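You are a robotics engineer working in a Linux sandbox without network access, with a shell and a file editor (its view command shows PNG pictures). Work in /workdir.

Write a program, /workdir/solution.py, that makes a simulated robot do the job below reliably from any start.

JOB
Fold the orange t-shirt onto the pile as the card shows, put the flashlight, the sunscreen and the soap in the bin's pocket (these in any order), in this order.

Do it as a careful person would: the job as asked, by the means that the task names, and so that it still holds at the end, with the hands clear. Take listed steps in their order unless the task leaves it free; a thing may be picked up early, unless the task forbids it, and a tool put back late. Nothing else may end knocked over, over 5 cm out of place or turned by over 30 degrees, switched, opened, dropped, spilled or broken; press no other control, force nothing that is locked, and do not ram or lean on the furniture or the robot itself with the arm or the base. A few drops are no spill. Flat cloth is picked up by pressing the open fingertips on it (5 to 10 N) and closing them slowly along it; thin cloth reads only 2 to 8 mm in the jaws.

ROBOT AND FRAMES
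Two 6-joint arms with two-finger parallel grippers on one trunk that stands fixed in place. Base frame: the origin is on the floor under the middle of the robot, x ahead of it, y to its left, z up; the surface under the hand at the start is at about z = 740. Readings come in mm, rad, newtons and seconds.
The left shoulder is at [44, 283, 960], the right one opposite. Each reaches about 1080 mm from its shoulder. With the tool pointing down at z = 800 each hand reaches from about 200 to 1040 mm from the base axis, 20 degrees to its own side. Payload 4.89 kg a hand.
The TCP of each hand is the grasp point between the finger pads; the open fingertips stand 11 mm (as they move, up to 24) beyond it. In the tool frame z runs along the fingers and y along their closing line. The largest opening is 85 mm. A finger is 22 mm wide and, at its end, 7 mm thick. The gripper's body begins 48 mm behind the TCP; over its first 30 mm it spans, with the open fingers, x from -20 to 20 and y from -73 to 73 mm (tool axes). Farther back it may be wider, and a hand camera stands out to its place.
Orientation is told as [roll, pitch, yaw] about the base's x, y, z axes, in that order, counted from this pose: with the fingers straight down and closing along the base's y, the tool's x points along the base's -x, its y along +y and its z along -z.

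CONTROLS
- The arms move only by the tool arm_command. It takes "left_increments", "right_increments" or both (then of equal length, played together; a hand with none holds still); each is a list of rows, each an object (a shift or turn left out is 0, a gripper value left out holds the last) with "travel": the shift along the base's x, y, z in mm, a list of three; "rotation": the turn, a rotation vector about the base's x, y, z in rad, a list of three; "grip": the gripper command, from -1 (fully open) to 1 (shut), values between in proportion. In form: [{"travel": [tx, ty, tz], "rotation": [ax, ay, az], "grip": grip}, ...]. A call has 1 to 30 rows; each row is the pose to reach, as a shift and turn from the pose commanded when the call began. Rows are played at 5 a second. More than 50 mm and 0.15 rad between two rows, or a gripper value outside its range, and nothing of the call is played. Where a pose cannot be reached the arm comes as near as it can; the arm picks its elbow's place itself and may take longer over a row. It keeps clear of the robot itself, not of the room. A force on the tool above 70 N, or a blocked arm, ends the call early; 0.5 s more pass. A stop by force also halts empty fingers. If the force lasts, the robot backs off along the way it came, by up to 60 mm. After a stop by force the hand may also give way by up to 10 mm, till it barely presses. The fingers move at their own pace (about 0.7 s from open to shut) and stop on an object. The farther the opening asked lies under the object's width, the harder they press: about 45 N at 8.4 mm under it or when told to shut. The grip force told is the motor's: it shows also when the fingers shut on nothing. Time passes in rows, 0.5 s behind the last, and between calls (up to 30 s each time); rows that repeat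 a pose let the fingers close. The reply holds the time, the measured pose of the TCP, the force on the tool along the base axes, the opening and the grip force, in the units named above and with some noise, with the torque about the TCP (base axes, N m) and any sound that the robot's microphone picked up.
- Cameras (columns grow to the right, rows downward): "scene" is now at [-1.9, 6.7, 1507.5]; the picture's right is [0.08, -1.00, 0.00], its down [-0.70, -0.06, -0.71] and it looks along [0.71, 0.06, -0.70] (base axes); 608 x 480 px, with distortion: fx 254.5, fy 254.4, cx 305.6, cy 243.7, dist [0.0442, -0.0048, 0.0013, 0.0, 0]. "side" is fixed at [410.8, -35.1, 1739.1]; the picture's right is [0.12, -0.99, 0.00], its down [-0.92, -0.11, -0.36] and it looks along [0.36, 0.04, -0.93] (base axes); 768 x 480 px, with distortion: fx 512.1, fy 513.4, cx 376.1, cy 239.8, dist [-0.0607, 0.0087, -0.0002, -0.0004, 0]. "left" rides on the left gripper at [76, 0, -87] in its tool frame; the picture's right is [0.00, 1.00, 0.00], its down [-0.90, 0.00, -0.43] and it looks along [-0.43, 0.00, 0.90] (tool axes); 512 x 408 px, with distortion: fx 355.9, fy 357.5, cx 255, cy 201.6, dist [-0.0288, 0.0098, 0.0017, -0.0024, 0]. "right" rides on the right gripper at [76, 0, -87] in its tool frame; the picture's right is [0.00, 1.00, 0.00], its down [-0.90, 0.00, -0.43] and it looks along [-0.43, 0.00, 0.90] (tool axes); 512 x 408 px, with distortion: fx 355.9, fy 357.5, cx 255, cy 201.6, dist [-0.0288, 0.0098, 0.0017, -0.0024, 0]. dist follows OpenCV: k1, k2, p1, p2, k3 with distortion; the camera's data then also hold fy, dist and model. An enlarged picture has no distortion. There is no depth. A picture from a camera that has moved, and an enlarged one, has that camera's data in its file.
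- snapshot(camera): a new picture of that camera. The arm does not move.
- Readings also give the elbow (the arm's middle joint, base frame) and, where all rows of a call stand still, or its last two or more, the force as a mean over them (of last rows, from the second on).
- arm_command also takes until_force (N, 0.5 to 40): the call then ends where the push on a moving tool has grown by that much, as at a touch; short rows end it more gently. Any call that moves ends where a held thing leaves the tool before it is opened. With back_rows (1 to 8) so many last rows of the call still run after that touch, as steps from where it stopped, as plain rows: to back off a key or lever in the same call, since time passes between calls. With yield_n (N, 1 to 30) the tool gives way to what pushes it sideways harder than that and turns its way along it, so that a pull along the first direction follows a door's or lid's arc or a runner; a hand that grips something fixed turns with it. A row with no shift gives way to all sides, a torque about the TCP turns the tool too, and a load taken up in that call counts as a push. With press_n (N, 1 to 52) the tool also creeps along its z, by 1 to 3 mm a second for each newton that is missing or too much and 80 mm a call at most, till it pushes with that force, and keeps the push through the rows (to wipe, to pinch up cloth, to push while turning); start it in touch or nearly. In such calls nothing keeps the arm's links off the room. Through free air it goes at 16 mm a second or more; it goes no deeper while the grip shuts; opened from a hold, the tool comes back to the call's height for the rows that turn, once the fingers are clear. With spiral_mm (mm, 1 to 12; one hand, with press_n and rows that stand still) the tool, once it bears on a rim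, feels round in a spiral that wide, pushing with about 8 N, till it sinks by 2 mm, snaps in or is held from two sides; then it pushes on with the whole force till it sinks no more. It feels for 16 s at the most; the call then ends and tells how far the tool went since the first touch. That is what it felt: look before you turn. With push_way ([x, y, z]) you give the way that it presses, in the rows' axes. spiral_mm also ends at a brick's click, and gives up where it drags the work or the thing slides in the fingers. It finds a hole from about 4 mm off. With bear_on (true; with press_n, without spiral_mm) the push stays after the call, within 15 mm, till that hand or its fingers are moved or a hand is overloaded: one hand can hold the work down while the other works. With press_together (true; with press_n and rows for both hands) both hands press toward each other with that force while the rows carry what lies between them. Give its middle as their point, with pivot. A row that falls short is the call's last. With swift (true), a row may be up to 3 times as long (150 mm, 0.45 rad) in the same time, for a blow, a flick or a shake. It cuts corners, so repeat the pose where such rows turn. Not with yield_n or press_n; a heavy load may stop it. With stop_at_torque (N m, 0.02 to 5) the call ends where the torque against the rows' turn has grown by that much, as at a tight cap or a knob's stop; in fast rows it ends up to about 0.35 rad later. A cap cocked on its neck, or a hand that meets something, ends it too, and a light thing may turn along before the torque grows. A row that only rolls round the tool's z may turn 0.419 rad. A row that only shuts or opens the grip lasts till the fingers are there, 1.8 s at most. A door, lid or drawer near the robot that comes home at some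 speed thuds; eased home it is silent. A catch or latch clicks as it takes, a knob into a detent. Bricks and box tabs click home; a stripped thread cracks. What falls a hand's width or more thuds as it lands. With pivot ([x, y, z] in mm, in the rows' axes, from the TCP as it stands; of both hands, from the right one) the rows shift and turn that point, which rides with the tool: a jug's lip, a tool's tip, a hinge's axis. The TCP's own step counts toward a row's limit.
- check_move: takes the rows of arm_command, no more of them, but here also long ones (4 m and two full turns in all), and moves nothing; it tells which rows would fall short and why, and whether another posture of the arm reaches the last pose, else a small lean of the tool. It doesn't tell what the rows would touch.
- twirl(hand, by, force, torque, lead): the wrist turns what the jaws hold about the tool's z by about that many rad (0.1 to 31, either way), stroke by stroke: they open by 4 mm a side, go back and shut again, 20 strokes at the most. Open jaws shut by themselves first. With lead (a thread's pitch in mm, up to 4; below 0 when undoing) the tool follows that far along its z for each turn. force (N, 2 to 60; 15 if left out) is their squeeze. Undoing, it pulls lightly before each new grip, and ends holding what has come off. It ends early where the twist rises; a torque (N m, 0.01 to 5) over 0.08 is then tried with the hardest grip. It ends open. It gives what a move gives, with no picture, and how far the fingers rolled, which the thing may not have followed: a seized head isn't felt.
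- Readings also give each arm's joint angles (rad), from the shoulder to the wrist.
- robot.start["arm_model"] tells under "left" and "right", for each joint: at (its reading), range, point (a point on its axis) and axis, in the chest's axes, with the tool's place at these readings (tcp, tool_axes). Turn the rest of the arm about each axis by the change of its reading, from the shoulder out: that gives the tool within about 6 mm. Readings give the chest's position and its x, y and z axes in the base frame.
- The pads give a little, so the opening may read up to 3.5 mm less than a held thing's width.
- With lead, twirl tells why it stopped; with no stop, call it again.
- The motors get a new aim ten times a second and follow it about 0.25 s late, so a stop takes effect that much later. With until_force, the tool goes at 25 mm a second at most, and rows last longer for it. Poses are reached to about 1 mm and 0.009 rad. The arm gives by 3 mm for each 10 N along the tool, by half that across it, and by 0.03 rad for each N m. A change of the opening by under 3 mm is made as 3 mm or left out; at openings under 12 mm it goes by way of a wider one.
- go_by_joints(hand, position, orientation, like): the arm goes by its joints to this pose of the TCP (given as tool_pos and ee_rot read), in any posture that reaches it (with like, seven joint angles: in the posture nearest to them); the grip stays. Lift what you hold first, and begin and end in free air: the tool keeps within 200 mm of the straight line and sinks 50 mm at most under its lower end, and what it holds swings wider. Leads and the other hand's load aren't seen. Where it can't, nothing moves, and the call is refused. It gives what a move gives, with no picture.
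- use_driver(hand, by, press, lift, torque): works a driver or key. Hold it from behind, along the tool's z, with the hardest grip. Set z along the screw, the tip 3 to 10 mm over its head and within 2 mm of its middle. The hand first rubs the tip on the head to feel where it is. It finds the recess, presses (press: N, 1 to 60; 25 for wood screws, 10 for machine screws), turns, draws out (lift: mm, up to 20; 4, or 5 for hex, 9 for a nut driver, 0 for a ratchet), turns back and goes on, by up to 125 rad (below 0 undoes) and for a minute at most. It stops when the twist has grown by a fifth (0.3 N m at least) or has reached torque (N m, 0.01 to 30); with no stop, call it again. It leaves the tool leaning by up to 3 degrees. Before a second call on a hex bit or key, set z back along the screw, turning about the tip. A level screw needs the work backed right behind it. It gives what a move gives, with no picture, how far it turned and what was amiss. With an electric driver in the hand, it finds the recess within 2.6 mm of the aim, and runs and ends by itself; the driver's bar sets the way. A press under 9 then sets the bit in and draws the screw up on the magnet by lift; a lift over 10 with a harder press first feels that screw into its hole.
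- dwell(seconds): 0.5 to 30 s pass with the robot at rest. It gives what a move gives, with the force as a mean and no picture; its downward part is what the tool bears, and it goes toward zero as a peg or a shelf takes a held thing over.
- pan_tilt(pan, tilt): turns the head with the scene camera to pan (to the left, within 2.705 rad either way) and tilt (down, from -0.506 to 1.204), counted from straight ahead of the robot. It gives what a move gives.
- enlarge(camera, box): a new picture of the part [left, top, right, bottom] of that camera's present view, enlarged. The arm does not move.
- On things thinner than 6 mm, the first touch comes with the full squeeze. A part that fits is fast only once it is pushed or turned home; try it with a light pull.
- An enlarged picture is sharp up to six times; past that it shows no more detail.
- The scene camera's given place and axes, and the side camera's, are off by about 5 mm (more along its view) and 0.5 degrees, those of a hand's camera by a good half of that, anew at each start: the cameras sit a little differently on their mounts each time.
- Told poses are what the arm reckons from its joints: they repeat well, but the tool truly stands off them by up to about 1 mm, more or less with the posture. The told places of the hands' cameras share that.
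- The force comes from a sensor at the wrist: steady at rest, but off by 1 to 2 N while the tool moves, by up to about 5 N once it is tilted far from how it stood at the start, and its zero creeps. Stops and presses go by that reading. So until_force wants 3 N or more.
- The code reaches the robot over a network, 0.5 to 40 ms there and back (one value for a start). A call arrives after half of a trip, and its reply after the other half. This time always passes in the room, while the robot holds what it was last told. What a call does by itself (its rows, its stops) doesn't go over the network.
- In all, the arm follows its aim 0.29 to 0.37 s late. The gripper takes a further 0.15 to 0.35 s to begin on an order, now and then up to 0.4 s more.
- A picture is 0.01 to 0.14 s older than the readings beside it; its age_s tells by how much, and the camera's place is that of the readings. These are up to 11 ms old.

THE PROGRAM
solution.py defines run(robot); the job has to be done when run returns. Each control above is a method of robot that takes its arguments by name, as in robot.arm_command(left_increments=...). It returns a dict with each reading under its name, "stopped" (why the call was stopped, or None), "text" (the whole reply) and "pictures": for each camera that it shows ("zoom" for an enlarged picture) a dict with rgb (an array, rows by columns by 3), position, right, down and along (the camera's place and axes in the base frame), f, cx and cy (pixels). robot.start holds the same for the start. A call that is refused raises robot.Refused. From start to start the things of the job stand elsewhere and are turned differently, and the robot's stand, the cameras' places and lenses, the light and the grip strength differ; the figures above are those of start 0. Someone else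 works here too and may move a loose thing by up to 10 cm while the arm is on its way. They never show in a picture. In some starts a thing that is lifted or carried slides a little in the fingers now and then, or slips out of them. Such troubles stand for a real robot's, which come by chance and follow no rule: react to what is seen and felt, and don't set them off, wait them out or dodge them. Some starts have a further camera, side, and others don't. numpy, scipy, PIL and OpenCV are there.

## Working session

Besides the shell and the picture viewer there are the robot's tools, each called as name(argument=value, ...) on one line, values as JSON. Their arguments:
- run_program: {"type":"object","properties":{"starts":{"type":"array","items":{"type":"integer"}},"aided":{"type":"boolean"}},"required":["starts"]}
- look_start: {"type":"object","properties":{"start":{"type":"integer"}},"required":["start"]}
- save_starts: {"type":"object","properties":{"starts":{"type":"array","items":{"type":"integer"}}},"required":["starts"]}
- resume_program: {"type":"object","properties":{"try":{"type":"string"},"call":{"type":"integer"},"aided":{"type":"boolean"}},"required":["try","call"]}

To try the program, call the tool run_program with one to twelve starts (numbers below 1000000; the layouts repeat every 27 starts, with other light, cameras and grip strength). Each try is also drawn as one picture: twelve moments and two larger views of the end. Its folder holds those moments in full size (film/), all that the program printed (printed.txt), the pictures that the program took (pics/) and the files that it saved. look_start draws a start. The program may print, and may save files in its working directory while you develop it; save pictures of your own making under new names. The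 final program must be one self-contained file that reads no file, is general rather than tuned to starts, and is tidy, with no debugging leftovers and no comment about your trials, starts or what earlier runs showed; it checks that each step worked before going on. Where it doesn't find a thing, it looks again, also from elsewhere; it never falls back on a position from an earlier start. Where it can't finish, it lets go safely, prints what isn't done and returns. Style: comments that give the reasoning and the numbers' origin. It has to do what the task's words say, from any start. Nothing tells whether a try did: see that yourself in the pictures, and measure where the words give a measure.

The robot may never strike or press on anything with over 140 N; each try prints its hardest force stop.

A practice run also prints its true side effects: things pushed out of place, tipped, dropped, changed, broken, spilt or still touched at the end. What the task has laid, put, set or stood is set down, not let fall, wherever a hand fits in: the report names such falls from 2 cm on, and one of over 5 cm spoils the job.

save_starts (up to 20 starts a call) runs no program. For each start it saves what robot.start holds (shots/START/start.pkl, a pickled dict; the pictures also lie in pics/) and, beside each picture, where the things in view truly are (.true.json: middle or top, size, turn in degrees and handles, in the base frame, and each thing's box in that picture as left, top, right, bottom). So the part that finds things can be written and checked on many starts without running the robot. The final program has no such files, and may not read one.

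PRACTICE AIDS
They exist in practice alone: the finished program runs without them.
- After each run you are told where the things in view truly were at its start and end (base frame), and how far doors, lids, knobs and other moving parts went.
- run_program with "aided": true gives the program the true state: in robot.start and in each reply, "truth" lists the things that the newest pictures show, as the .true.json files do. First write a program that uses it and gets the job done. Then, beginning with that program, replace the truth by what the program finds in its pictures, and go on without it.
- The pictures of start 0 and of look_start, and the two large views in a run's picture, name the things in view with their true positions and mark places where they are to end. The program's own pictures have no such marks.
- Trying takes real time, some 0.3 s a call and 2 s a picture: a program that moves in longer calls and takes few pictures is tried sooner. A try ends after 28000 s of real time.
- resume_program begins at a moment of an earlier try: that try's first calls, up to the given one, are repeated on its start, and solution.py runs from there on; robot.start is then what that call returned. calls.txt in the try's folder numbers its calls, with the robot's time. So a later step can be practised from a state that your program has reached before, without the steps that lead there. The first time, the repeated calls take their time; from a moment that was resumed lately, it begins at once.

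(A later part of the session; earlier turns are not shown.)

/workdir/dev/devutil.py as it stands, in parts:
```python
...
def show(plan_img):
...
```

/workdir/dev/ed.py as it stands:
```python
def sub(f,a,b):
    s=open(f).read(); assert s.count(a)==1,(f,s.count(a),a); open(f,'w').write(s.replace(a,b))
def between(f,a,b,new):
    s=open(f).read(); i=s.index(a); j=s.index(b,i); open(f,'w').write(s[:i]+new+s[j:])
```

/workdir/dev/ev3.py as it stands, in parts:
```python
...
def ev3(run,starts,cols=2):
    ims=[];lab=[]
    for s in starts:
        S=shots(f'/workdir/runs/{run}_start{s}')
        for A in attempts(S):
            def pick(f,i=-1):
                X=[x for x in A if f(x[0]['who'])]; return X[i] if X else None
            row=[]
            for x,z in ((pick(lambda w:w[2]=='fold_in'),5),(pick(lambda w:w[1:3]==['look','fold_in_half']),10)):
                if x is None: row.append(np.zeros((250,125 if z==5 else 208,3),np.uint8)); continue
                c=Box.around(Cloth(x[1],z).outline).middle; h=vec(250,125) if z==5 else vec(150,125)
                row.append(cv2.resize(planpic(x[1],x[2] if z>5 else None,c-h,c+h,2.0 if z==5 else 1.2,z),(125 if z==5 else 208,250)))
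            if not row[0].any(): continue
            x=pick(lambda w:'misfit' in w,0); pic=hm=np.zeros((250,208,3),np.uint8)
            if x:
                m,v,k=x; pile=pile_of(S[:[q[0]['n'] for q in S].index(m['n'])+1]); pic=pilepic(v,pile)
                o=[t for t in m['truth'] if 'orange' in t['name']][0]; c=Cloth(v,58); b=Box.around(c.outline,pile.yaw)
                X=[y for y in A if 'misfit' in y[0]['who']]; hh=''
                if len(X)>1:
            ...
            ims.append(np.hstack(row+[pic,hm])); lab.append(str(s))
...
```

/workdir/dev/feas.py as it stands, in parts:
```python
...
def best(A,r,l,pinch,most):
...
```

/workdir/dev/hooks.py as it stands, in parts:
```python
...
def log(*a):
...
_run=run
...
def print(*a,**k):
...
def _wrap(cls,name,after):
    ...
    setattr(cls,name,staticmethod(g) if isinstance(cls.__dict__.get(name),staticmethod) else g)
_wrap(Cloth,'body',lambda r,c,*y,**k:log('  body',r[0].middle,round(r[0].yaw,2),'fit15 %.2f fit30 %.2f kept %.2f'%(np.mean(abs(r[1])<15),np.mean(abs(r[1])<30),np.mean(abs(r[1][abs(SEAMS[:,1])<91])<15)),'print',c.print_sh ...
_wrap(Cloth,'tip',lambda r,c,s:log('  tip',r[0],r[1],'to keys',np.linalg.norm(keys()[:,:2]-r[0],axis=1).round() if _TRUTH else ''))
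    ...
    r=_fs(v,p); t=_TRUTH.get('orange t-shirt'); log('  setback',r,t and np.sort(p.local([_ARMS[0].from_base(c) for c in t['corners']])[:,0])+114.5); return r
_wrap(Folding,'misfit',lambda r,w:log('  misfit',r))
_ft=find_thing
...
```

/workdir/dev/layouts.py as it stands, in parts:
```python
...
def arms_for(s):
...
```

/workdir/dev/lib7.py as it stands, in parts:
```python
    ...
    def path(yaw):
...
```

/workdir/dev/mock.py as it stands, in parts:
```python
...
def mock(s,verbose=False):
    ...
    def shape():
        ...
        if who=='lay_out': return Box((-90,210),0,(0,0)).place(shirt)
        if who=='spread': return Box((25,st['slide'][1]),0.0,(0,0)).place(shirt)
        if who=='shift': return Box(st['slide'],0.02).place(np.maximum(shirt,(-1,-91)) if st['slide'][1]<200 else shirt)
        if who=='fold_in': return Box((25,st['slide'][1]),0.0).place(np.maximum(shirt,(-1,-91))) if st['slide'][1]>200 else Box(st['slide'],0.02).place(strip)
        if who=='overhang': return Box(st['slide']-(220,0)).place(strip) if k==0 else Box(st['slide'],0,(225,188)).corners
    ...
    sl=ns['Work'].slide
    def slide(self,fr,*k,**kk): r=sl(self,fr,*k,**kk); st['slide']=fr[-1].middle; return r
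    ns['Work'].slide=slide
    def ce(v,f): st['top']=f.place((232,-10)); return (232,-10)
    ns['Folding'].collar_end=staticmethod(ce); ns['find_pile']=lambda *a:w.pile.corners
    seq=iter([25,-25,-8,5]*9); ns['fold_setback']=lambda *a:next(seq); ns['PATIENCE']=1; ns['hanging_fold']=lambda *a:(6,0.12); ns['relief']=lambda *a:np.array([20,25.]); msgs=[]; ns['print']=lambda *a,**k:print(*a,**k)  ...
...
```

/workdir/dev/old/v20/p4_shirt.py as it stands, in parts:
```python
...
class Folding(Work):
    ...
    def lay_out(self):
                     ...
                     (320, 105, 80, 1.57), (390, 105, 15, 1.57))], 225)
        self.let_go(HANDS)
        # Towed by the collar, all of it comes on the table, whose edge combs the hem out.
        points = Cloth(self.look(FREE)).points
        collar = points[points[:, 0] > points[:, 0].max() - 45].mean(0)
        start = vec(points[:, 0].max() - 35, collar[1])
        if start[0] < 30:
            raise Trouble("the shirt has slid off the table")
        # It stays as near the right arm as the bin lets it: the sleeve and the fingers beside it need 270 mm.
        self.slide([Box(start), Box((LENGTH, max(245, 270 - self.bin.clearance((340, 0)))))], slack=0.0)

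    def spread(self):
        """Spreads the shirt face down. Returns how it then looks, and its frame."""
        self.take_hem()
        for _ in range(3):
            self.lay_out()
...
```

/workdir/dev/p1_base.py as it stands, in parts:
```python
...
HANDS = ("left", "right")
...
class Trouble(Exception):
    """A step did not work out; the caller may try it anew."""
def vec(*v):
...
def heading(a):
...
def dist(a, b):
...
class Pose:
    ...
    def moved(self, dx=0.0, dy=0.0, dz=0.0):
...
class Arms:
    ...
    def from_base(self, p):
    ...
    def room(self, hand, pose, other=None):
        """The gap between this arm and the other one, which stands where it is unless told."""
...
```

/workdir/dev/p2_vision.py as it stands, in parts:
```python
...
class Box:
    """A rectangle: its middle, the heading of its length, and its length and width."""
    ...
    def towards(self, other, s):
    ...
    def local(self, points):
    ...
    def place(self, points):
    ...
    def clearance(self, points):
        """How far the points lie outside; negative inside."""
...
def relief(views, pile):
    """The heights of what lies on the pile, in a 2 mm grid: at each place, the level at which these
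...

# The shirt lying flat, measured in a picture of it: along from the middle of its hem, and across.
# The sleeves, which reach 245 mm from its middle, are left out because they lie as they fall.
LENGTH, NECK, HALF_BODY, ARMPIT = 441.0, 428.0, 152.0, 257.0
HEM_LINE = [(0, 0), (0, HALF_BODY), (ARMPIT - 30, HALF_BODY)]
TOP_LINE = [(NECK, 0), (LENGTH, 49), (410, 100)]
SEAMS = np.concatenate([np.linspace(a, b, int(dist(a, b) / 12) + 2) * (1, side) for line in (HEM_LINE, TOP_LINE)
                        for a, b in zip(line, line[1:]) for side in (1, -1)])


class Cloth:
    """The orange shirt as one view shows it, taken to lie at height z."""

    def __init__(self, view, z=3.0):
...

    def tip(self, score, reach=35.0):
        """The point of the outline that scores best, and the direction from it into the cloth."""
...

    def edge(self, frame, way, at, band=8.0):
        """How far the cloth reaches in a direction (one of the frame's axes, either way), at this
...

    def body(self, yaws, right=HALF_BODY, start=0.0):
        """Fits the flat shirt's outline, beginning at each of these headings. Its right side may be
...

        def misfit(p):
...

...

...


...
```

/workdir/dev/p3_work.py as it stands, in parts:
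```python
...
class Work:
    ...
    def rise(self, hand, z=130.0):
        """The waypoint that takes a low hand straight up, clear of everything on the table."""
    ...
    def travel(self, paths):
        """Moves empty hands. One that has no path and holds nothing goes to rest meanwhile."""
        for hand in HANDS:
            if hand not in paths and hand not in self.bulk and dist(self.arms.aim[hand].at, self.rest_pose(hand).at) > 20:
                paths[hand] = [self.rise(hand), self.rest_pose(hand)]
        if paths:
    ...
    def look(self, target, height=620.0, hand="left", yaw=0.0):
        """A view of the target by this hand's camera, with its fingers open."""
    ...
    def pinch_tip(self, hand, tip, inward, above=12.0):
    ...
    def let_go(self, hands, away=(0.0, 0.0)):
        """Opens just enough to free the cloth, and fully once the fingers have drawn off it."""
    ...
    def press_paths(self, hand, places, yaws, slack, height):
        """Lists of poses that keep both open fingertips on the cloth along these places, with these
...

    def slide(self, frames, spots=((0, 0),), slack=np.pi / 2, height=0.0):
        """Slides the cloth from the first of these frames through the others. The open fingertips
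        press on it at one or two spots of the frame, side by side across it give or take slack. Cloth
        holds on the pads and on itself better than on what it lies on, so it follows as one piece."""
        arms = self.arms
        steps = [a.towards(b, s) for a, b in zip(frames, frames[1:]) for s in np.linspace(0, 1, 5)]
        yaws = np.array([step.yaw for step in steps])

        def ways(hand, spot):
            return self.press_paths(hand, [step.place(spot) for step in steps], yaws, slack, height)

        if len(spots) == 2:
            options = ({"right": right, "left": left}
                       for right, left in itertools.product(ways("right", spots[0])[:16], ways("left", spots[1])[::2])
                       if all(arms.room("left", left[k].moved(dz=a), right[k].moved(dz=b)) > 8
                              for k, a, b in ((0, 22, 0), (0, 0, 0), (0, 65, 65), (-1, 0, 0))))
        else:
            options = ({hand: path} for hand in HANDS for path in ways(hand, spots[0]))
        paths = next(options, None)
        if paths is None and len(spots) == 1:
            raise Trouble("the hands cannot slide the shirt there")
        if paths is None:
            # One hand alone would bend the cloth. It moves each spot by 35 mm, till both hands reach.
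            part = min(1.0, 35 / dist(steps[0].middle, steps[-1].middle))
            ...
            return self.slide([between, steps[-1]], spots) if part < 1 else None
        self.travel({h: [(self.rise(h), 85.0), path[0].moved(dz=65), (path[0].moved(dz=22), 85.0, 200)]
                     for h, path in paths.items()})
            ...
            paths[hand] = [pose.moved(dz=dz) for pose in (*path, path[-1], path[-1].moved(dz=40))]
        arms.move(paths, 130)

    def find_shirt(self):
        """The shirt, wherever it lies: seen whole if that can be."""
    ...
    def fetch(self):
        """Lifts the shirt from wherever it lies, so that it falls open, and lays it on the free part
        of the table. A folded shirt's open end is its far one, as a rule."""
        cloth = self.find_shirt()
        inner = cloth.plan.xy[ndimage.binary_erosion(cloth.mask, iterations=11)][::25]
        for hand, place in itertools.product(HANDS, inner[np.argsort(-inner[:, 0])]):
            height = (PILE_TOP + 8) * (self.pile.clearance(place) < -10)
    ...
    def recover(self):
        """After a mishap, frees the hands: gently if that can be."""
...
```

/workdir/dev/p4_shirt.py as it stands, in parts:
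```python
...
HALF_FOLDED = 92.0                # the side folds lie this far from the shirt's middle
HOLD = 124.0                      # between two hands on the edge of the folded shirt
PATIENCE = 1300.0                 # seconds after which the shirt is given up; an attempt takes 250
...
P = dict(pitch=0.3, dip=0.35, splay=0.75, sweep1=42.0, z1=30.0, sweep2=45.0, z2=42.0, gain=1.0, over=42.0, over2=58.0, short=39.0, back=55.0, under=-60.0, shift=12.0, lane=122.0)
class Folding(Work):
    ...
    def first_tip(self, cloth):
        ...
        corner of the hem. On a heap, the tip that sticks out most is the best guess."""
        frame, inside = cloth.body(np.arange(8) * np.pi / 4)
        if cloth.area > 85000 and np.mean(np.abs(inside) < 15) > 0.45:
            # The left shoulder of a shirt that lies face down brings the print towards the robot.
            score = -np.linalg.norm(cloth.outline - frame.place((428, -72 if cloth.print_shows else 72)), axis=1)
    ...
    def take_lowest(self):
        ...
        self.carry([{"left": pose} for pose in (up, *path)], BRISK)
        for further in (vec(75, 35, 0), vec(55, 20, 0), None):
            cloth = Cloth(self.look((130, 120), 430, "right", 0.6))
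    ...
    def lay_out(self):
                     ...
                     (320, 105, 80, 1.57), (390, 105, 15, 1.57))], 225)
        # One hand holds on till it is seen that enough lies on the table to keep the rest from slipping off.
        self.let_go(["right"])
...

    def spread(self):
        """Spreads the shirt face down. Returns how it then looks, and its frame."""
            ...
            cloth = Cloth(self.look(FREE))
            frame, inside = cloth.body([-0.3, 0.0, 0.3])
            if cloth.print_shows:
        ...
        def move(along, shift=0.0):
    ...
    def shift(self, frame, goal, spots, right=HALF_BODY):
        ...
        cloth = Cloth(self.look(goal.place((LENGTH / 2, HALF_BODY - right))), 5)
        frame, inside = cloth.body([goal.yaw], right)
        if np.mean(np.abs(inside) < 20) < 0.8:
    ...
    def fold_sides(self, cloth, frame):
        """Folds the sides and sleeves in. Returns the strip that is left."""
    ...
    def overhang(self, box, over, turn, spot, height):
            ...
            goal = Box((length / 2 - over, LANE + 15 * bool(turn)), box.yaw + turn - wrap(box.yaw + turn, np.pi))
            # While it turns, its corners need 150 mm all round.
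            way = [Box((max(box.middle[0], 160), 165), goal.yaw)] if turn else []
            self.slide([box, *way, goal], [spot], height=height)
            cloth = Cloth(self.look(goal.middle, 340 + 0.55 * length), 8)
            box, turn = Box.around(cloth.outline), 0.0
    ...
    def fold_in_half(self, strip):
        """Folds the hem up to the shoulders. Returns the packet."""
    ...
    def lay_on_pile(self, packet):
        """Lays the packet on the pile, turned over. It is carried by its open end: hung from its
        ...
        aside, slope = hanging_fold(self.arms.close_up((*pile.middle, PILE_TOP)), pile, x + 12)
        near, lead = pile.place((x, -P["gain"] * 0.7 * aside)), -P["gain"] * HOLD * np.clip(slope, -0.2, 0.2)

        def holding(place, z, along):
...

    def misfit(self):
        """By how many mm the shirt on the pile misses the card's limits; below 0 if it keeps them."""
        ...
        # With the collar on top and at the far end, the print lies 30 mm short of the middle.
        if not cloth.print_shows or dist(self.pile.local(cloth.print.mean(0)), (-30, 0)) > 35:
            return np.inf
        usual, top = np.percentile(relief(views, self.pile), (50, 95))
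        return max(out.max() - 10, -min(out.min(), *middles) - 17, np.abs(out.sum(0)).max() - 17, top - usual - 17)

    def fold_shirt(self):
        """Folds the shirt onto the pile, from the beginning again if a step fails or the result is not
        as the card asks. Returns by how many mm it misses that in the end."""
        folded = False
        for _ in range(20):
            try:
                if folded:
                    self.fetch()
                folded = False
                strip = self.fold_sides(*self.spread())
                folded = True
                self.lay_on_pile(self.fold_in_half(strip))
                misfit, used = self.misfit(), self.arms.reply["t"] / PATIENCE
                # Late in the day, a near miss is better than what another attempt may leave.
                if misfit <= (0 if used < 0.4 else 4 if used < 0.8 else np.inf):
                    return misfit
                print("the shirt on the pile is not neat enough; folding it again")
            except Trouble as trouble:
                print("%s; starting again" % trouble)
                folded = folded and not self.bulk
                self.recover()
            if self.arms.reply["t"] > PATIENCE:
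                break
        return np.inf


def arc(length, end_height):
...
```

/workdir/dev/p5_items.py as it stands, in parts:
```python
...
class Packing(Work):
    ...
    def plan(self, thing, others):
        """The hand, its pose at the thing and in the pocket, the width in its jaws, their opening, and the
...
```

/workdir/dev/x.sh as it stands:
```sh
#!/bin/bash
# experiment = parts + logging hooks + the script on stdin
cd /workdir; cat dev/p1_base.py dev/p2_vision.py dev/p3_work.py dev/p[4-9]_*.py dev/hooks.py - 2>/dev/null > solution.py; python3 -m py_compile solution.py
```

View /workdir/view/a.png

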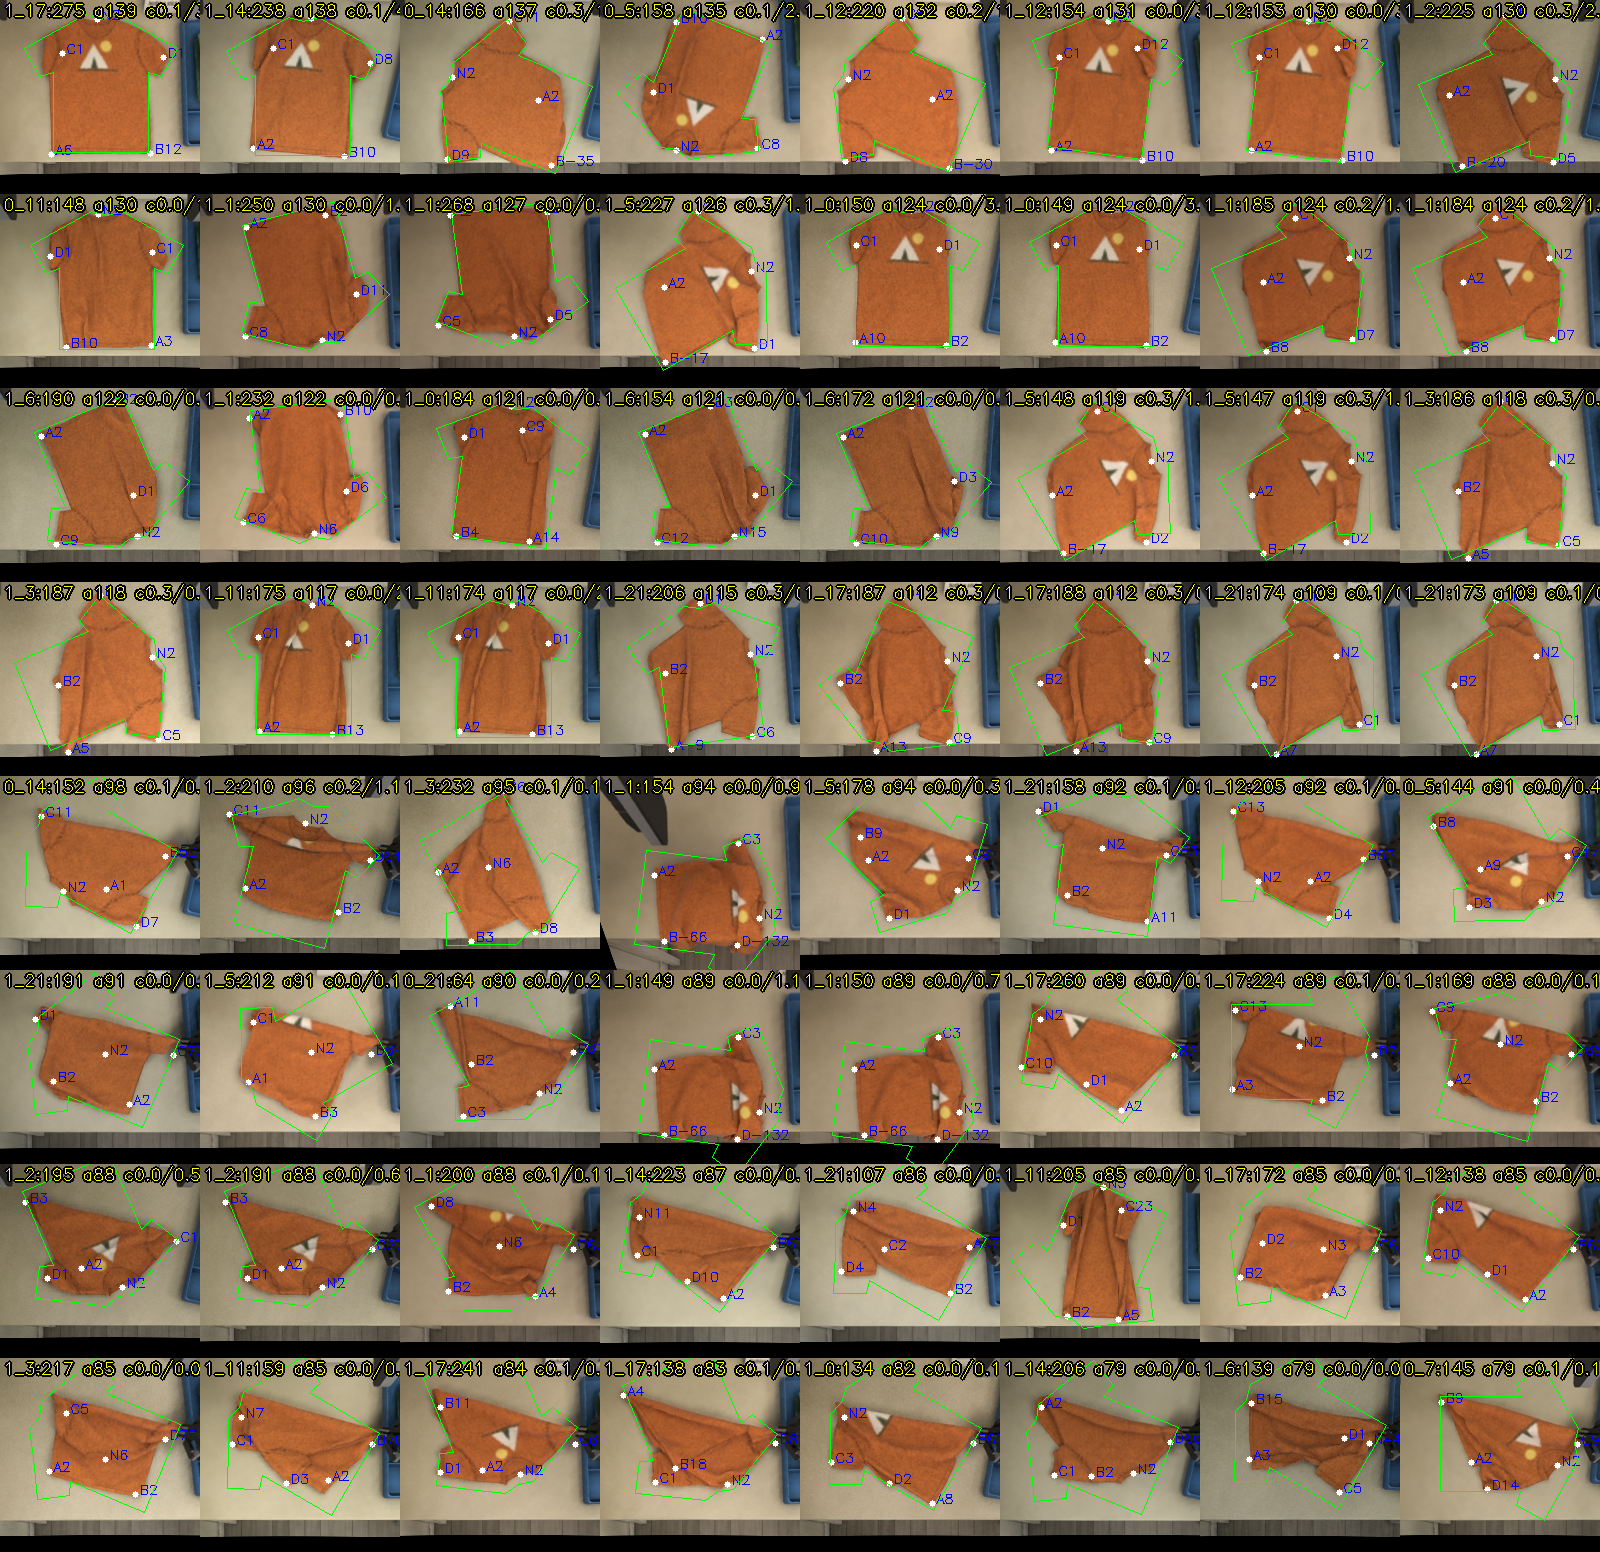

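```bash
cd /workdir/dev; mkdir -p old/v21; cp p?_*.py old/v21/; python3 - <<'E'
from ed import *
f='p2_vision.py'
between(f,'# The shirt lying flat, measured','\n\nclass Cloth','''# The shirt lying flat, measured in a picture of it: along from the middle of its hem, and across.
LENGTH, NECK, HALF_BODY = 441.0, 428.0, 152.0
HALF_SHIRT = [(0, HALF_BODY), (257, HALF_BODY), (243, 195), (333, 245), (396, 128), (LENGTH, 49), (NECK, 0)]
# Points on its outline, without the sleeves, which lie as they fall.
SEAMS = np.concatenate([np.linspace(a, b, int(dist(a, b) / 12) + 2) * (1, side)
                        for line in ([(0, 0), (0, HALF_BODY), (227, HALF_BODY)], [(NECK, 0), (LENGTH, 49), (410, 100)])
                        for a, b in zip(line, line[1:]) for side in (1, -1)])
''')
sub(f,'''    def body(self''','''    def lie(self):
        """Roughly how a shirt lies that is nearly open, whichever way it points: the frame of the flat
        shirt that covers it best. None if less than three quarters of its 138000 mm2 show."""
        if self.area < 104000:
            return None
        flat, zero = np.zeros((800, 800), np.uint8), vec(180, 400)
        cv2.fillPoly(flat, [(zero + np.multiply(HALF_SHIRT + [(0, 0)], (1, side)))[:, ::-1].astype(np.int32) for side in (1, -1)], 1)
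        outside = np.minimum(ndimage.distance_transform_edt(1 - flat), 40)
        points = self.points[::len(self.points) // 400]
        middles = np.array(list(itertools.product(np.arange(150, 331, 10), np.arange(-80, 81, 10))))
        fits = []
        for yaw in np.arange(-24, 24) * np.pi / 24:
            frame = Box(points.mean(0), yaw)
            index = (frame.local(points) + middles[:, None] + zero).astype(int).clip(0, 799)
            cost = outside[index[..., 0], index[..., 1]].mean(1)
            fits.append((cost.min(), Box(frame.place(-middles[np.argmin(cost)]), yaw)))
        return min(fits, key=lambda fit: fit[0])[1]

    def body(self''')

f='p3_work.py'
between(f,'    def slide(self','        self.travel({h: [(self.rise(h), 85.0), path[0].moved(dz=65)','''    def slide(self, frames, spots=((0, 0),), slack=np.pi / 2, height=0.0):
        """Slides the cloth from the first of these frames through the others. The open fingertips
        press on it at one or two spots of the frame, side by side across it give or take slack. Cloth
        holds on the pads and on itself better than on what it lies on, so it follows as one piece.
        Returns False, without moving, if the hands cannot go that way."""
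        arms = self.arms
        steps = [a.towards(b, s) for a, b in zip(frames, frames[1:]) for s in np.linspace(0, 1, 5)]
        yaws = np.array([step.yaw for step in steps])

        def ways(hand, spot):
            return self.press_paths(hand, [step.place(spot) for step in steps], yaws, slack, height)

        if len(spots) == 2:
            options = ({"right": right, "left": left}
                       for right, left in itertools.product(ways("right", spots[0])[:16], ways("left", spots[1])[::2])
                       if all(arms.room("left", left[k].moved(dz=a), right[k].moved(dz=b)) > 8
                              for k, a, b in ((0, 22, 0), (0, 0, 0), (0, 65, 65), (-1, 0, 0))))
        else:
            options = ({hand: path} for hand in HANDS for path in ways(hand, spots[0]))
        paths = next(options, None)
        if paths is None:
            return False
''')
sub(f,'''        arms.move(paths, 130)
''','''        arms.move(paths, 130)
        return True
''')

f='p4_shirt.py'
between(f,'        frame, inside = cloth.body(np.arange(8)','            # The left shoulder','''        frame = cloth.lie()
        if frame:
''')
sub(f,"(vec(75, 35, 0), vec(55, 20, 0), None)","(vec(75, 35, 0), vec(65, 25, 0), vec(65, 10, 0), None)")
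between(f,'        # One hand holds on till','    def spread','''        self.let_go(HANDS)
        # Towed by the collar, all of it comes on the table, whose edge combs the hem out. It trails
        # straight only if it is towed by its middle line.
        cloth = Cloth(self.look((230, 230)))
        collar = cloth.body([-0.25, -0.05], start=120)[0].place((NECK - 22, 0))
        inner = cloth.inner(10)
        start = inner[np.argmin(np.linalg.norm(inner - collar, axis=1))]
        # The sleeve and the fingers beside it need 270 mm next to the bin. The shirt ends up a little
        # aslant, which leaves its hem nearer to the right arm.
        y = max(245, 270 - self.bin.clearance((340, 0))) + 20
        if not any(self.slide([Box(start), Box((x, y), 0.1)], slack=0.1) for x in (455, 440, 425)):
            raise Trouble("no hand can tow the shirt")

''')
between(f,'            frame, inside = cloth.body([-0.3, 0.0, 0.3])','            for hand in HANDS:\n                self.pinch_tip(hand, *cloth.tip(cloth.outline @','''            rough = cloth.lie()
            if cloth.print_shows or not rough or abs(rough.yaw) > 0.6:
                raise Trouble("the shirt does not lie face down with its hem nearest")
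            frame, inside = cloth.body([-0.2, 0.0, 0.2])
            # A hem's corner that is turned in does no harm, as the sides are to be folded anyway. A
            # shoulder that is narrower than 120 mm has its sleeve tucked under it.
            kept = np.abs(SEAMS[:, 1]) < HALF_FOLDED
            if (np.mean(np.abs(inside) < 15) > 0.82 and np.mean(np.abs(inside[kept]) < 22) > 0.85
                    and all(cloth.edge(frame, vec(0, side), 375) > 120 for side in (1, -1))):
                return cloth, frame
''')
sub(f,"cloth.body([goal.yaw], right)","cloth.body([frame.yaw, goal.yaw], right)")
sub(f,"""        \"\"\"Slides the flat shirt from one frame to another. Returns how it then looks, and its frame.\"\"\"""",
"""        \"\"\"Slides the flat shirt from one frame to another, if the hands can. Returns how it then looks,
        and its frame.\"\"\"""")
between(f,'            # While it turns, its corners','            cloth = Cloth(self.look(goal.middle, 340','''            # While it turns, its corners need 150 mm all round. A hand that has to lean cannot turn.
            clear = Box((170, 165), box.yaw)
            way = [box, clear, Box(clear.middle, goal.yaw), goal] if turn else [box, goal]
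            if not any(all(self.slide(leg, [spot], height=height) for leg in legs) for legs in ([way], [way[:2], way[1:]])):
                break
''')
sub(f,'''        near, lead = pile.place((x, -P["gain"] * 0.7 * aside)), -P["gain"] * HOLD * np.clip(slope, -0.2, 0.2)
''','''        # Levelling the fold turns the far end askew and swings the fold aside, so the errors are shared.
        lead = -0.3 * HOLD * np.clip(slope, -0.25, 0.25)
        near = pile.place((x, -0.7 * aside - 0.4 * lead - 1))
''')
between(f,'    def misfit(self','        views =','''    def is_neat(self):
        """Whether the shirt lies on the pile as the job asks: its size and edges within 25 mm of the
        pile's, less 4 mm for what the pictures may miss, and nothing over 15 mm beyond them."""
''')
between(f,'        if not cloth.print_shows or dist(self.pile','\n\ndef arc','''        if not cloth.print_shows or dist(self.pile.local(cloth.print.mean(0)), (-30, 0)) > 35:
            return False
        usual, top = np.percentile(relief(views, self.pile), (50, 95))
        return out.max() <= 15 and max(-min(out.min(), *middles), np.abs(out.sum(0)).max(), top - usual) <= 21

    def fold_shirt(self):
        """Folds the shirt onto the pile, from the beginning again if a step fails or the result is not
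        neat. Returns whether it is neat in the end."""
        folded = False
        for _ in range(25):
            try:
                if folded:
                    self.fetch()
                folded = False
                strip = self.fold_sides(*self.spread())
                folded = True
                self.lay_on_pile(self.fold_in_half(strip))
                if self.is_neat():
                    return True
                # Late in the day, a near miss is better than what another attempt may leave.
                if self.arms.reply["t"] > 0.6 * PATIENCE:
                    break
                print("the shirt on the pile is not neat enough; folding it again")
            except Trouble as trouble:
                print("%s; starting again" % trouble)
                folded = folded and not self.bulk
                self.recover()
            if self.arms.reply["t"] > PATIENCE:
                break
        return False
''')
sub('p2_vision.py','''    def tip(self''','''    def inner(self, margin):
        """Its points that lie this far from its outline, or those that lie farthest from it."""
        depth = self.plan.step * ndimage.distance_transform_edt(self.mask)
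        return self.plan.xy[depth >= min(margin, depth.max())]

    def tip(self''')
sub('p3_work.py','''        cloth = self.find_shirt()
        inner = cloth.plan.xy[ndimage.binary_erosion(cloth.mask, iterations=11)][::25]
''','''        inner = self.find_shirt().inner(22)[::25]
''')
sub('hooks.py',"_wrap(Folding,'misfit',lambda r,w:log('  misfit',r))","_wrap(Folding,'is_neat',lambda r,w:log('  misfit',r))\n_wrap(Cloth,'lie',lambda r,c:log('  lie',c.area,r and (r.middle,round(r.yaw,2))))")
E
sed -i "s/'misfit'/'is_neat'/g" ev3.py mock.py; cat p6_run.py; cat p5_items.py; cat e12.py; grep -n "ARMPIT\|HEM_LINE\|TOP_LINE" p*.py
```

```text
class Job(Folding, Packing):
    def do(self):
        """Returns what is left undone."""
        self.survey()
        misfit = self.fold_shirt()
        undone = [] if misfit <= 0 else ["the shirt is not folded neatly on the pile"]
        return undone + ["the %s is not in the pocket" % name for name in self.pack()]


def run(robot):
    job = Job(robot)
    try:
        undone = job.do()
        job.travel({})
    except Trouble as trouble:
        undone = ["the work was broken off: %s" % trouble]
        job.recover()
    print("not done: " + "; ".join(undone) if undone else "done")


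# ----------------------------------------------------------------------------------------------
# The small things
# ----------------------------------------------------------------------------------------------

POCKET, POCKET_FLOOR = vec(94.0, 252.0), 4.0       # its middle lies 148 mm in front of the bin's
# Each thing's place along the pocket, and its turn: 26, 84 and 90 mm in a row leave gaps of 10 to
# 16 mm. The soap keeps the flashlight, which may roll, off the standing sunscreen.
PLACES = {"sunscreen": (103.0, 0.0), "soap": (38.0, np.pi / 2), "flashlight": (-65.0, np.pi / 2)}
CARRY = RIM + 16                  # the height of a carried thing's underside
PINCH = 12.0                      # jaws asked this far under a thing's width press with their full 45 N


def gap(points, things):
    """How far these points keep from things that stand on the table or in the pocket, sideways or upward."""
    return min(np.maximum(thing.clearance(points), points[:, 2] - 1.15 * thing.height).min() for thing in things)


def outline_of(thing, z):
    ring = thing.corners
    return np.column_stack([np.concatenate([np.linspace(a, b, 8) for a, b in zip(ring, np.roll(ring, 1, 0))]), [z] * 32])


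class Packing(Work):
    @property
    def pocket(self):
        return Box(self.bin.place((-148, 0)), self.bin.yaw, POCKET)

    def in_pocket(self, thing):
        return self.pocket.clearance(thing.middle) < -8 and self.pocket.clearance(thing.corners).max() < 14

    def obstacles(self, things):
        """These things, the four walls of the pocket, and the rest of the bin with the shirts in it."""
        pocket, (x, y) = self.pocket, POCKET / 2 + 3
        walls = [((-x, 0), (6, BIN[1])), ((0, y), (2 * x, 6)), ((0, -y), (2 * x, 6)), ((x + 147, 0), (300, BIN[1]))]
        return [*things, Thing("pile", self.pile.middle, self.pile.yaw, PILE + 20, PILE_TOP + 45),
                *[Thing("bin", pocket.place(at), pocket.yaw, size, RIM) for at, size in walls]]

    def find_things(self):
        """Looks at the bin and to its right, and elsewhere for as long as something is not seen well."""
        things = {}
        for target, height, yaw in (((230, -290), 600, 0.0), ((330, -430), 480, 0.0), ((120, -400), 480, 0.5), ((150, -200), 420, 0.0)):
            view = self.look(target, height, "right", yaw)
            self.set_bin(find_bin(view, self.pile.middle) or self.bin)
            for thing in filter(None, (find_thing(view, name, self.pile) for name in BODIES)):
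                things[thing.name] = max(things.get(thing.name, thing), thing, key=lambda thing: thing.match)
            # In the pocket, its wall hides a part of them.
            if sum(thing.match > (0.3 if self.in_pocket(thing) else 0.6) for thing in things.values()) == len(BODIES):
                break
        return things

    def grips(self, thing):
        """Ways to hold the thing, the most upright first: how awkward each is, its pose, and the width in
        the jaws. The fingertips reach 45 mm down a tall thing, and nearly to the table beside a low one."""
        found = []
        for turn, width in ((0.0, thing.size[1]), (np.pi / 2, thing.size[0])):
            for yaw in wrap(thing.yaw + turn + vec(0, np.pi)) if width < 60 else ():
                # Flat faces allow a lean about the line between the pads, but hardly one across it.
                for tilt, cant in itertools.product(np.arange(-0.6, 0.61, 0.1), (0, 0.1, -0.1, 0.2, -0.2, 0.3, -0.3)):
                    if abs(cant) < (0.35 if thing.name == "flashlight" else 0.15):
                        lean = turn2(yaw) @ (tilt, cant)
                        z = max(thing.height - 45, (9 if thing.name == "soap" else 5) + 11 * abs(np.sin(tilt)) + 30 * abs(cant))
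                        found.append((abs(tilt) + 3 * abs(cant) + 0.03 * abs(yaw) + 0.1 * turn,
                                      Pose((*(thing.middle + 12 * lean), z), yaw, lean), width))
        return sorted(found, key=lambda grip: grip[0])

    def free_place(self, thing, others):
        """The thing as it is to lie in the pocket: at its own place, or where there is most room."""
        pocket, obstacles = self.pocket, self.obstacles(others)
        along, turn = PLACES[thing.name]
        places = [Thing(thing.name, pocket.place((0, y)), pocket.yaw + yaw, thing.size, thing.height)
                  for y in np.arange(-110, 111, 3.0) for yaw in (0.0, np.pi / 2)]
        return max(places, key=lambda place: min(gap(outline_of(place, 0), obstacles), 9) - 0.01 * (
            abs(pocket.local(place.middle)[1] - along) + 20 * abs(place.yaw - pocket.yaw - turn)))

    def plan(self, thing, others):
        """The hand, its pose at the thing and in the pocket, the width in its jaws, their opening, and the
        room that all this leaves, counted up to 8 mm. None if no hand reaches."""
        place, obstacles, best = self.free_place(thing, others), self.obstacles(others), None
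        score = -np.inf
        for hand in HANDS[::-1]:
            for awkward, grip, width in self.grips(thing):
                if 8 - 8 * awkward <= score + 1:
                    break
                if not self.arms.reaches(hand, grip.at + vec(0, 0, 1) * [[0], [95]], grip.yaw, grip.lean).all():
                    continue
                for turn in sorted(wrap(grip.yaw + place.yaw - thing.yaw + vec(0, np.pi)) - grip.yaw, key=abs):
                    put = Pose((*(place.middle + turn2(turn) @ (grip.at[:2] - thing.middle)), grip.at[2] + POCKET_FLOOR),
                               grip.yaw + turn, turn2(turn) @ grip.lean)
                    for opening in (width + 28, width + 18) if self.arms.reaches(hand, put.at, put.yaw, put.lean) else ():
                        room = min(gap(grip.hull(opening), obstacles), gap(put.hull(width + 8), obstacles), 8)
                        if room - 8 * awkward > score + 1:
                            best, score = (hand, grip, put, width, opening, room), room - 8 * awkward
        return best

    def put_away(self, thing, others):
        arms = self.arms
        # Someone may move it while the hand is on its way, so it is seen anew from just above.
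        for _ in range(5):
            plan = self.plan(thing, others)
            if plan is None or plan[-1] < -3:
                raise Trouble("no hand can get at the %s" % thing.name)
            hand, grip, put, width, opening, _ = plan
            hover = grip.moved(dz=95)
            if dist(arms.aim[hand].at, hover.at) < 12 and abs(arms.aim[hand].yaw - hover.yaw) < 0.2:
                break
            self.travel({hand: [(self.rise(hand, 150), opening), arms.nearest(hand, hover.to(z=max(150, hover.at[2])).at, hover.yaw, 0.9),
                                (hover, opening, 200), hover]})
            view = arms.picture(hand)
            thing = find_thing(view, thing.name, self.pile)
            if thing is None:
                raise Trouble("it is no longer where it was")
            others = [max(other, find_thing(view, other.name, self.pile) or other, key=lambda seen: min(seen.match, 0.7) + 0.01 * (seen is not other))
                      for other in others]
        else:
            raise Trouble("the %s is seen somewhere else each time" % thing.name)

        arms.go(hand, (hover, opening), *[grip.to(z=thing.height + 15)] * 2)
        seen = find_thing(arms.picture(hand), thing.name, self.pile)
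        if seen is None or dist(seen.middle, thing.middle) > 18:
            raise Trouble("the %s has been moved" % thing.name)
        if arms.go(hand, grip, until_force=5):
            raise Trouble("the fingers met something beside the %s" % thing.name)
        arms.go(hand, (grip, width - PINCH))
        self.check_grip(hand, thing, width)
        path = self.way(thing, grip, put, others)
        stopped = arms.go(hand, (path[0], None, 100), *path[1:], path[-1], speed=200)
        self.check_grip(hand, thing, width)
        if not stopped:
            arms.go(hand, put.moved(dz=-6), until_force=4)
        # The arm stops up to 6 mm late; what stands much higher rests on the rim or on another thing.
        if stopped or arms.aim[hand].at[2] > put.at[2] + 14:
            arms.go(hand, arms.aim[hand].to(z=path[0].at[2]), *path[-2::-1], speed=200)
            arms.go(hand, grip.moved(dz=-6), until_force=4)
            raise Trouble("the %s does not go into the pocket there" % thing.name)
        self.release(hand)

    def release(self, hand):
        now = self.arms.aim[hand]
        self.arms.go(hand, (now, min(self.arms.opening(hand) + 9, 85.0)))
        self.arms.go(hand, now.moved(dz=25), now.moved(dz=95), speed=120)

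    def check_grip(self, hand, thing, width):
        if self.arms.opening(hand) < width - PINCH + 3:
            raise Trouble("the %s is not in the fingers" % thing.name)

    def way(self, thing, grip, put, others):
        """The path that carries the thing over its place: low, and higher only if something tall is in the way."""
        obstacles = self.obstacles(others)
        beside = put.to(self.pocket.place((0, -POCKET[1] / 2 - 70)))
        for height, via in itertools.product((CARRY, 110.0), ([], [grip.towards(beside, 0.5).to(beside.at)])):
            path = [pose.to(z=grip.at[2] + height) for pose in (grip, *via, put)]
            steps = [a.towards(b, s) for a, b in zip(path, path[1:]) for s in np.linspace(0, 1, 20)]
            if all(gap(np.vstack([pose.hull(thing.size[1]), outline_of(Box(pose.at[:2], thing.yaw + pose.yaw - grip.yaw, thing.size), height)]),
                       obstacles) > 7 for pose in steps):
                break
        return path

    def pack(self):
        """Puts the things in the pocket. Returns the names of those that are not in it in the end."""
        for attempt in range(10):
            things = self.find_things()
            todo = [thing for thing in things.values() if not self.in_pocket(thing)]
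            if not todo or attempt == 9:
                return [name for name in BODIES if name not in things or things[name] in todo]
            # The tall sunscreen goes first, as it is most in the way.
            others = {thing: [other for other in things.values() if other is not thing] for thing in todo}
            thing = max(todo, key=lambda thing: (self.plan(thing, others[thing]) or [-99])[-1] + 0.1 * thing.height)
            try:
                self.put_away(thing, others[thing])
            except Trouble as trouble:
                print(trouble)
                for hand in HANDS:
                    if self.arms.aim[hand].at[2] < 200:
                        self.release(hand)
VAR={0:dict(),1:dict(),2:dict(under=-50.0),3:dict(),5:dict(),7:dict(),14:dict(),17:dict(),
     6:dict(back=45.0),11:dict(short=44.0,over2=62.0),12:dict(),21:dict(short=44.0,over2=62.0)}
ATTEMPTS=2
def stereo(w):
    for yaw in (-0.9,0.5):
        w.look(w.pile.middle,300,'left',yaw)
_mf=Folding.misfit; _CNT=[0]
def _misfit(w):
    r=_mf(w); stereo(w); _CNT[0]+=1
    return 99 if variant() in (0,2) and _CNT[0]==1 else r
Folding.misfit=_misfit
def main(robot):
    P.update(VAR.get(variant(),{})); log(P); _run(robot)
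```

```bash
cd /workdir/dev; python3 - <<'E'
from ed import *
sub('p6_run.py','''        misfit = self.fold_shirt()
        undone = [] if misfit <= 0 else''','''        undone = [] if self.fold_shirt() else''')
sub('mock.py',"if who=='spread': return Box((25,st['slide'][1]),0.0,(0,0)).place(shirt)","if who=='spread': return Box(st['slide']-406*heading(0.1),0.1,(0,0)).place(shirt)")
sub('mock.py',"if who=='shift': return Box(st['slide'],0.02).place(np.maximum(shirt,(-1,-91)) if st['slide'][1]<200 else shirt)","if who=='shift': return st['frame'].place(np.maximum(shirt,(-1,-91)) if st['n'].get('fold_in',-1)>=0 else shirt)")
sub('mock.py',"if who=='fold_in': return Box((25,st['slide'][1]),0.0).place(np.maximum(shirt,(-1,-91))) if st['slide'][1]>200 else Box(st['slide'],0.02).place(strip)","if who=='fold_in': return st['frame'].place(np.maximum(shirt,(-1,-91)) if k==0 else strip)")
sub('mock.py',"r=sl(self,fr,*k,**kk); st['slide']=fr[-1].middle; return r","""
        r=sl(self,fr,*k,**kk)
        if not r: bad.append('NOSLIDE%s'%fr[-1].middle.round()); return r
        st['slide']=fr[-1].middle; st['frame']=fr[-1] if fr[-1].middle[0]<400 else Box(st['slide']-406*heading(0.1),0.1); return r""")
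E
cat > e14.py <<'E'
def main(robot): _run(robot)
E
./x.sh < e14.py; python3 mock.py 2>&1 | cut -c1-230
```

```text
0 fold_shirt spread lay_out g <lambda>: IndexError('boolean index did not match indexed array along axis 0; size of axis is 42 but size of corresponding boolean axis is 92') t=40 cpu 0.4 turns 0 touch 0 
1 fold_shirt spread lay_out g <lambda>: IndexError('boolean index did not match indexed array along axis 0; size of axis is 42 but size of corresponding boolean axis is 92') t=39 cpu 0.4 turns 0 touch 0 
2 fold_shirt spread lay_out g <lambda>: IndexError('boolean index did not match indexed array along axis 0; size of axis is 42 but size of corresponding boolean axis is 92') t=39 cpu 0.4 turns 0 touch 0 
3 fold_shirt spread lay_out g <lambda>: IndexError('boolean index did not match indexed array along axis 0; size of axis is 42 but size of corresponding boolean axis is 92') t=40 cpu 0.4 turns 0 touch 0 
4 fold_shirt spread lay_out g <lambda>: IndexError('boolean index did not match indexed array along axis 0; size of axis is 42 but size of corresponding boolean axis is 92') t=39 cpu 0.4 turns 0 touch 0 
5 fold_shirt spread lay_out g <lambda>: IndexError('boolean index did not match indexed array along axis 0; size of axis is 42 but size of corresponding boolean axis is 92') t=39 cpu 0.4 turns 0 touch 0 
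6 fold_shirt spread lay_out g <lambda>: IndexError('boolean index did not match indexed array along axis 0; size of axis is 42 but size of corresponding boolean axis is 92') t=39 cpu 0.4 turns 0 touch 0 
7 fold_shirt spread lay_out g <lambda>: IndexError('boolean index did not match indexed array along axis 0; size of axis is 42 but size of corresponding boolean axis is 92') t=40 cpu 0.4 turns 0 touch 0 
8 fold_shirt spread lay_out g <lambda>: IndexError('boolean index did not match indexed array along axis 0; size of axis is 42 but size of corresponding boolean axis is 92') t=40 cpu 0.4 turns 0 touch 0 
9 fold_shirt spread lay_out g <lambda>: IndexError('boolean index did not match indexed array along axis 0; size of axis is 42 but size of corresponding boolean axis is 92') t=40 cpu 0.4 turns 0 touch 0 
10 False('the hem is not to be found; starting again',) t=106 cpu 1.0 turns 0 touch 0 ROOM spread/take_hem/take_lowest-10.0 ROOM spread/take_hem/take_lowest-20.0 spread/take_hem/lay_diagonal:l take_hem/lay_diagonal/let_go:l
11 fold_shirt spread lay_out g <lambda>: IndexError('boolean index did not match indexed array along axis 0; size of axis is 42 but size of corresponding boolean axis is 92') t=40 cpu 0.4 turns 0 touch 0 
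12 fold_shirt spread lay_out g <lambda>: IndexError('boolean index did not match indexed array along axis 0; size of axis is 42 but size of corresponding boolean axis is 92') t=40 cpu 0.4 turns 0 touch 0 
13 fold_shirt spread lay_out g <lambda>: IndexError('boolean index did not match indexed array along axis 0; size of axis is 42 but size of corresponding boolean axis is 92') t=40 cpu 0.4 turns 0 touch 0 
14 fold_shirt spread lay_out g <lambda>: IndexError('boolean index did not match indexed array along axis 0; size of axis is 42 but size of corresponding boolean axis is 92') t=40 cpu 0.4 turns 0 touch 0 
15 fold_shirt spread lay_out g <lambda>: IndexError('boolean index did not match indexed array along axis 0; size of axis is 42 but size of corresponding boolean axis is 92') t=39 cpu 0.4 turns 0 touch 0 
16 fold_shirt spread lay_out g <lambda>: IndexError('boolean index did not match indexed array along axis 0; size of axis is 42 but size of corresponding boolean axis is 92') t=40 cpu 0.4 turns 0 touch 0 
17 fold_shirt spread lay_out g <lambda>: IndexError('boolean index did not match indexed array along axis 0; size of axis is 42 but size of corresponding boolean axis is 92') t=40 cpu 0.4 turns 0 touch 0 
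18 fold_shirt spread lay_out g <lambda>: IndexError('boolean index did not match indexed array along axis 0; size of axis is 42 but size of corresponding boolean axis is 92') t=39 cpu 0.4 turns 0 touch 0 
19 fold_shirt spread lay_out g <lambda>: IndexError('boolean index did not match indexed array along axis 0; size of axis is 42 but size of corresponding boolean axis is 92') t=40 cpu 0.4 turns 0 touch 0 
20 fold_shirt spread lay_out g <lambda>: IndexError('boolean index did not match indexed array along axis 0; size of axis is 42 but size of corresponding boolean axis is 92') t=40 cpu 0.4 turns 0 touch 0 
21 fold_shirt spread lay_out g <lambda>: IndexError('boolean index did not match indexed array along axis 0; size of axis is 42 but size of corresponding boolean axis is 92') t=40 cpu 0.4 turns 0 touch 0 
22 fold_shirt spread lay_out g <lambda>: IndexError('boolean index did not match indexed array along axis 0; size of axis is 42 but size of corresponding boolean axis is 92') t=39 cpu 0.4 turns 0 touch 0 
23 fold_shirt spread lay_out g <lambda>: IndexError('boolean index did not match indexed array along axis 0; size of axis is 42 but size of corresponding boolean axis is 92') t=39 cpu 0.4 turns 0 touch 0 
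24 fold_shirt spread lay_out g <lambda>: IndexError('boolean index did not match indexed array along axis 0; size of axis is 42 but size of corresponding boolean axis is 92') t=39 cpu 0.4 turns 0 touch 0 
25 fold_shirt spread lay_out g <lambda>: IndexError('boolean index did not match indexed array along axis 0; size of axis is 42 but size of corresponding boolean axis is 92') t=40 cpu 0.4 turns 0 touch 0 
26 fold_shirt spread lay_out g <lambda>: IndexError('boolean index did not match indexed array along axis 0; size of axis is 42 but size of corresponding boolean axis is 92') t=39 cpu 0.4 turns 0 touch 0 spread/take_hem/lay_diagon
```

```bash
cd /workdir/dev; python3 - <<'E'
from ed import *
sub('hooks.py',"'fit15 %.2f fit30 %.2f kept %.2f'%(np.mean(abs(r[1])<15),np.mean(abs(r[1])<30),np.mean(abs(r[1][abs(SEAMS[:,1])<91])<15))","'fit15 %.2f fit30 %.2f'%(np.mean(abs(r[1])<15),np.mean(abs(r[1])<30))")
E
./x.sh < e14.py; python3 mock.py 2>&1 | cut -c1-200; python3 - <<'E'
import layouts, numpy as np
np.set_printoptions(precision=0,suppress=True)
for s in (10,0,14,21,22,24,13):
    A,b,T=layouts.arms_for(s); print(s,A.foot,round(A.yaw,2),round(A.wall),b.middle,round(b.yaw,2),A.from_base(T['orange t-shirt']['centre']))
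E
```

```text
0 True t=154 cpu 2.1 turns 2 touch 5 lay_on_pile/bite:l
1 True t=150 cpu 2.0 turns 2 touch 5 
2 True t=152 cpu 2.0 turns 2 touch 5 
3 True t=153 cpu 2.0 turns 2 touch 5 
4 True t=153 cpu 1.7 turns 2 touch 5 
5 True t=153 cpu 1.7 turns 2 touch 5 
6 True t=151 cpu 1.9 turns 2 touch 5 
7 True t=158 cpu 1.9 turns 3 touch 5 slide/slide/touch:r
8 True t=163 cpu 2.0 turns 2 touch 6 lay_on_pile/bite:l
9 True t=155 cpu 2.0 turns 2 touch 5 fold_in_half/bite:l
10 False('the hem is not to be found; starting again',) t=106 cpu 0.9 turns 0 touch 0 ROOM spread/take_hem/take_lowest-10.0 ROOM spread/take_hem/take_lowest-20.0 spread/take_hem/lay_diagonal:l take_he
11 True t=154 cpu 2.1 turns 2 touch 5 
12 True t=154 cpu 1.9 turns 2 touch 5 
13 True t=160 cpu 1.9 turns 3 touch 5 fold_in_half/bite:l fold_in_half:l lay_on_pile/bite:l
14 True t=153 cpu 1.7 turns 3 touch 3 NOSLIDE[ 22. 122.] fold_in_half:l
15 True t=154 cpu 2.1 turns 2 touch 5 
16 True t=155 cpu 2.1 turns 2 touch 5 
17 True t=153 cpu 1.7 turns 3 touch 3 NOSLIDE[ 22. 122.] fold_in_half/bite:l fold_in_half:l lay_on_pile/bite:l
18 True t=154 cpu 2.0 turns 2 touch 5 
19 True t=154 cpu 1.9 turns 2 touch 5 
20 True t=160 cpu 2.1 turns 2 touch 6 
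21 True t=152 cpu 1.7 turns 3 touch 3 NOSLIDE[ 22. 122.] fold_in_half:l
22 True t=160 cpu 1.9 turns 3 touch 5 fold_in_half/bite:l fold_in_half:l
23 True t=152 cpu 2.0 turns 2 touch 5 
24 True t=151 cpu 1.8 turns 3 touch 3 NOSLIDE[ 22. 122.] fold_in_half:l
25 True t=154 cpu 2.1 turns 2 touch 5 
26 True t=151 cpu 1.9 turns 2 touch 5 spread/take_hem/lay_diagonal:l take_hem/lay_diagonal/let_go:l
10 {'left': array([-823.,  315.,  220.]), 'right': array([-229., -279.,  220.])} -0.79 748 [ 236. -149.] 0.09 [219. 328.  26.]
0 {'left': array([-518.,  234.,  220.]), 'right': array([-518., -606.,  220.])} 0.0 644 [ 241. -165.] -0.17 [342. 174.  26.]
14 {'left': array([-518.,  140.,  220.]), 'right': array([-518., -700.,  220.])} 0.0 669 [ 238. -174.] -0.23 [294. 209.  26.]
21 {'left': array([-504.,  180.,  220.]), 'right': array([-504., -660.,  220.])} 0.0 647 [ 277. -146.] 0.07 [231. 161.  26.]
22 {'left': array([-521.,  199.,  220.]), 'right': array([-521., -641.,  220.])} 0.0 604 [ 254. -174.] 0.23 [274. 100.  26.]
24 {'left': array([-524.,  191.,  220.]), 'right': array([-524., -649.,  220.])} 0.0 650 [ 274. -146.] -0.07 [314. 167.  26.]
13 {'left': array([-520.,  198.,  220.]), 'right': array([-520., -642.,  220.])} 0.0 662 [ 229. -159.] 0.14 [332. 167.  26.]
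```

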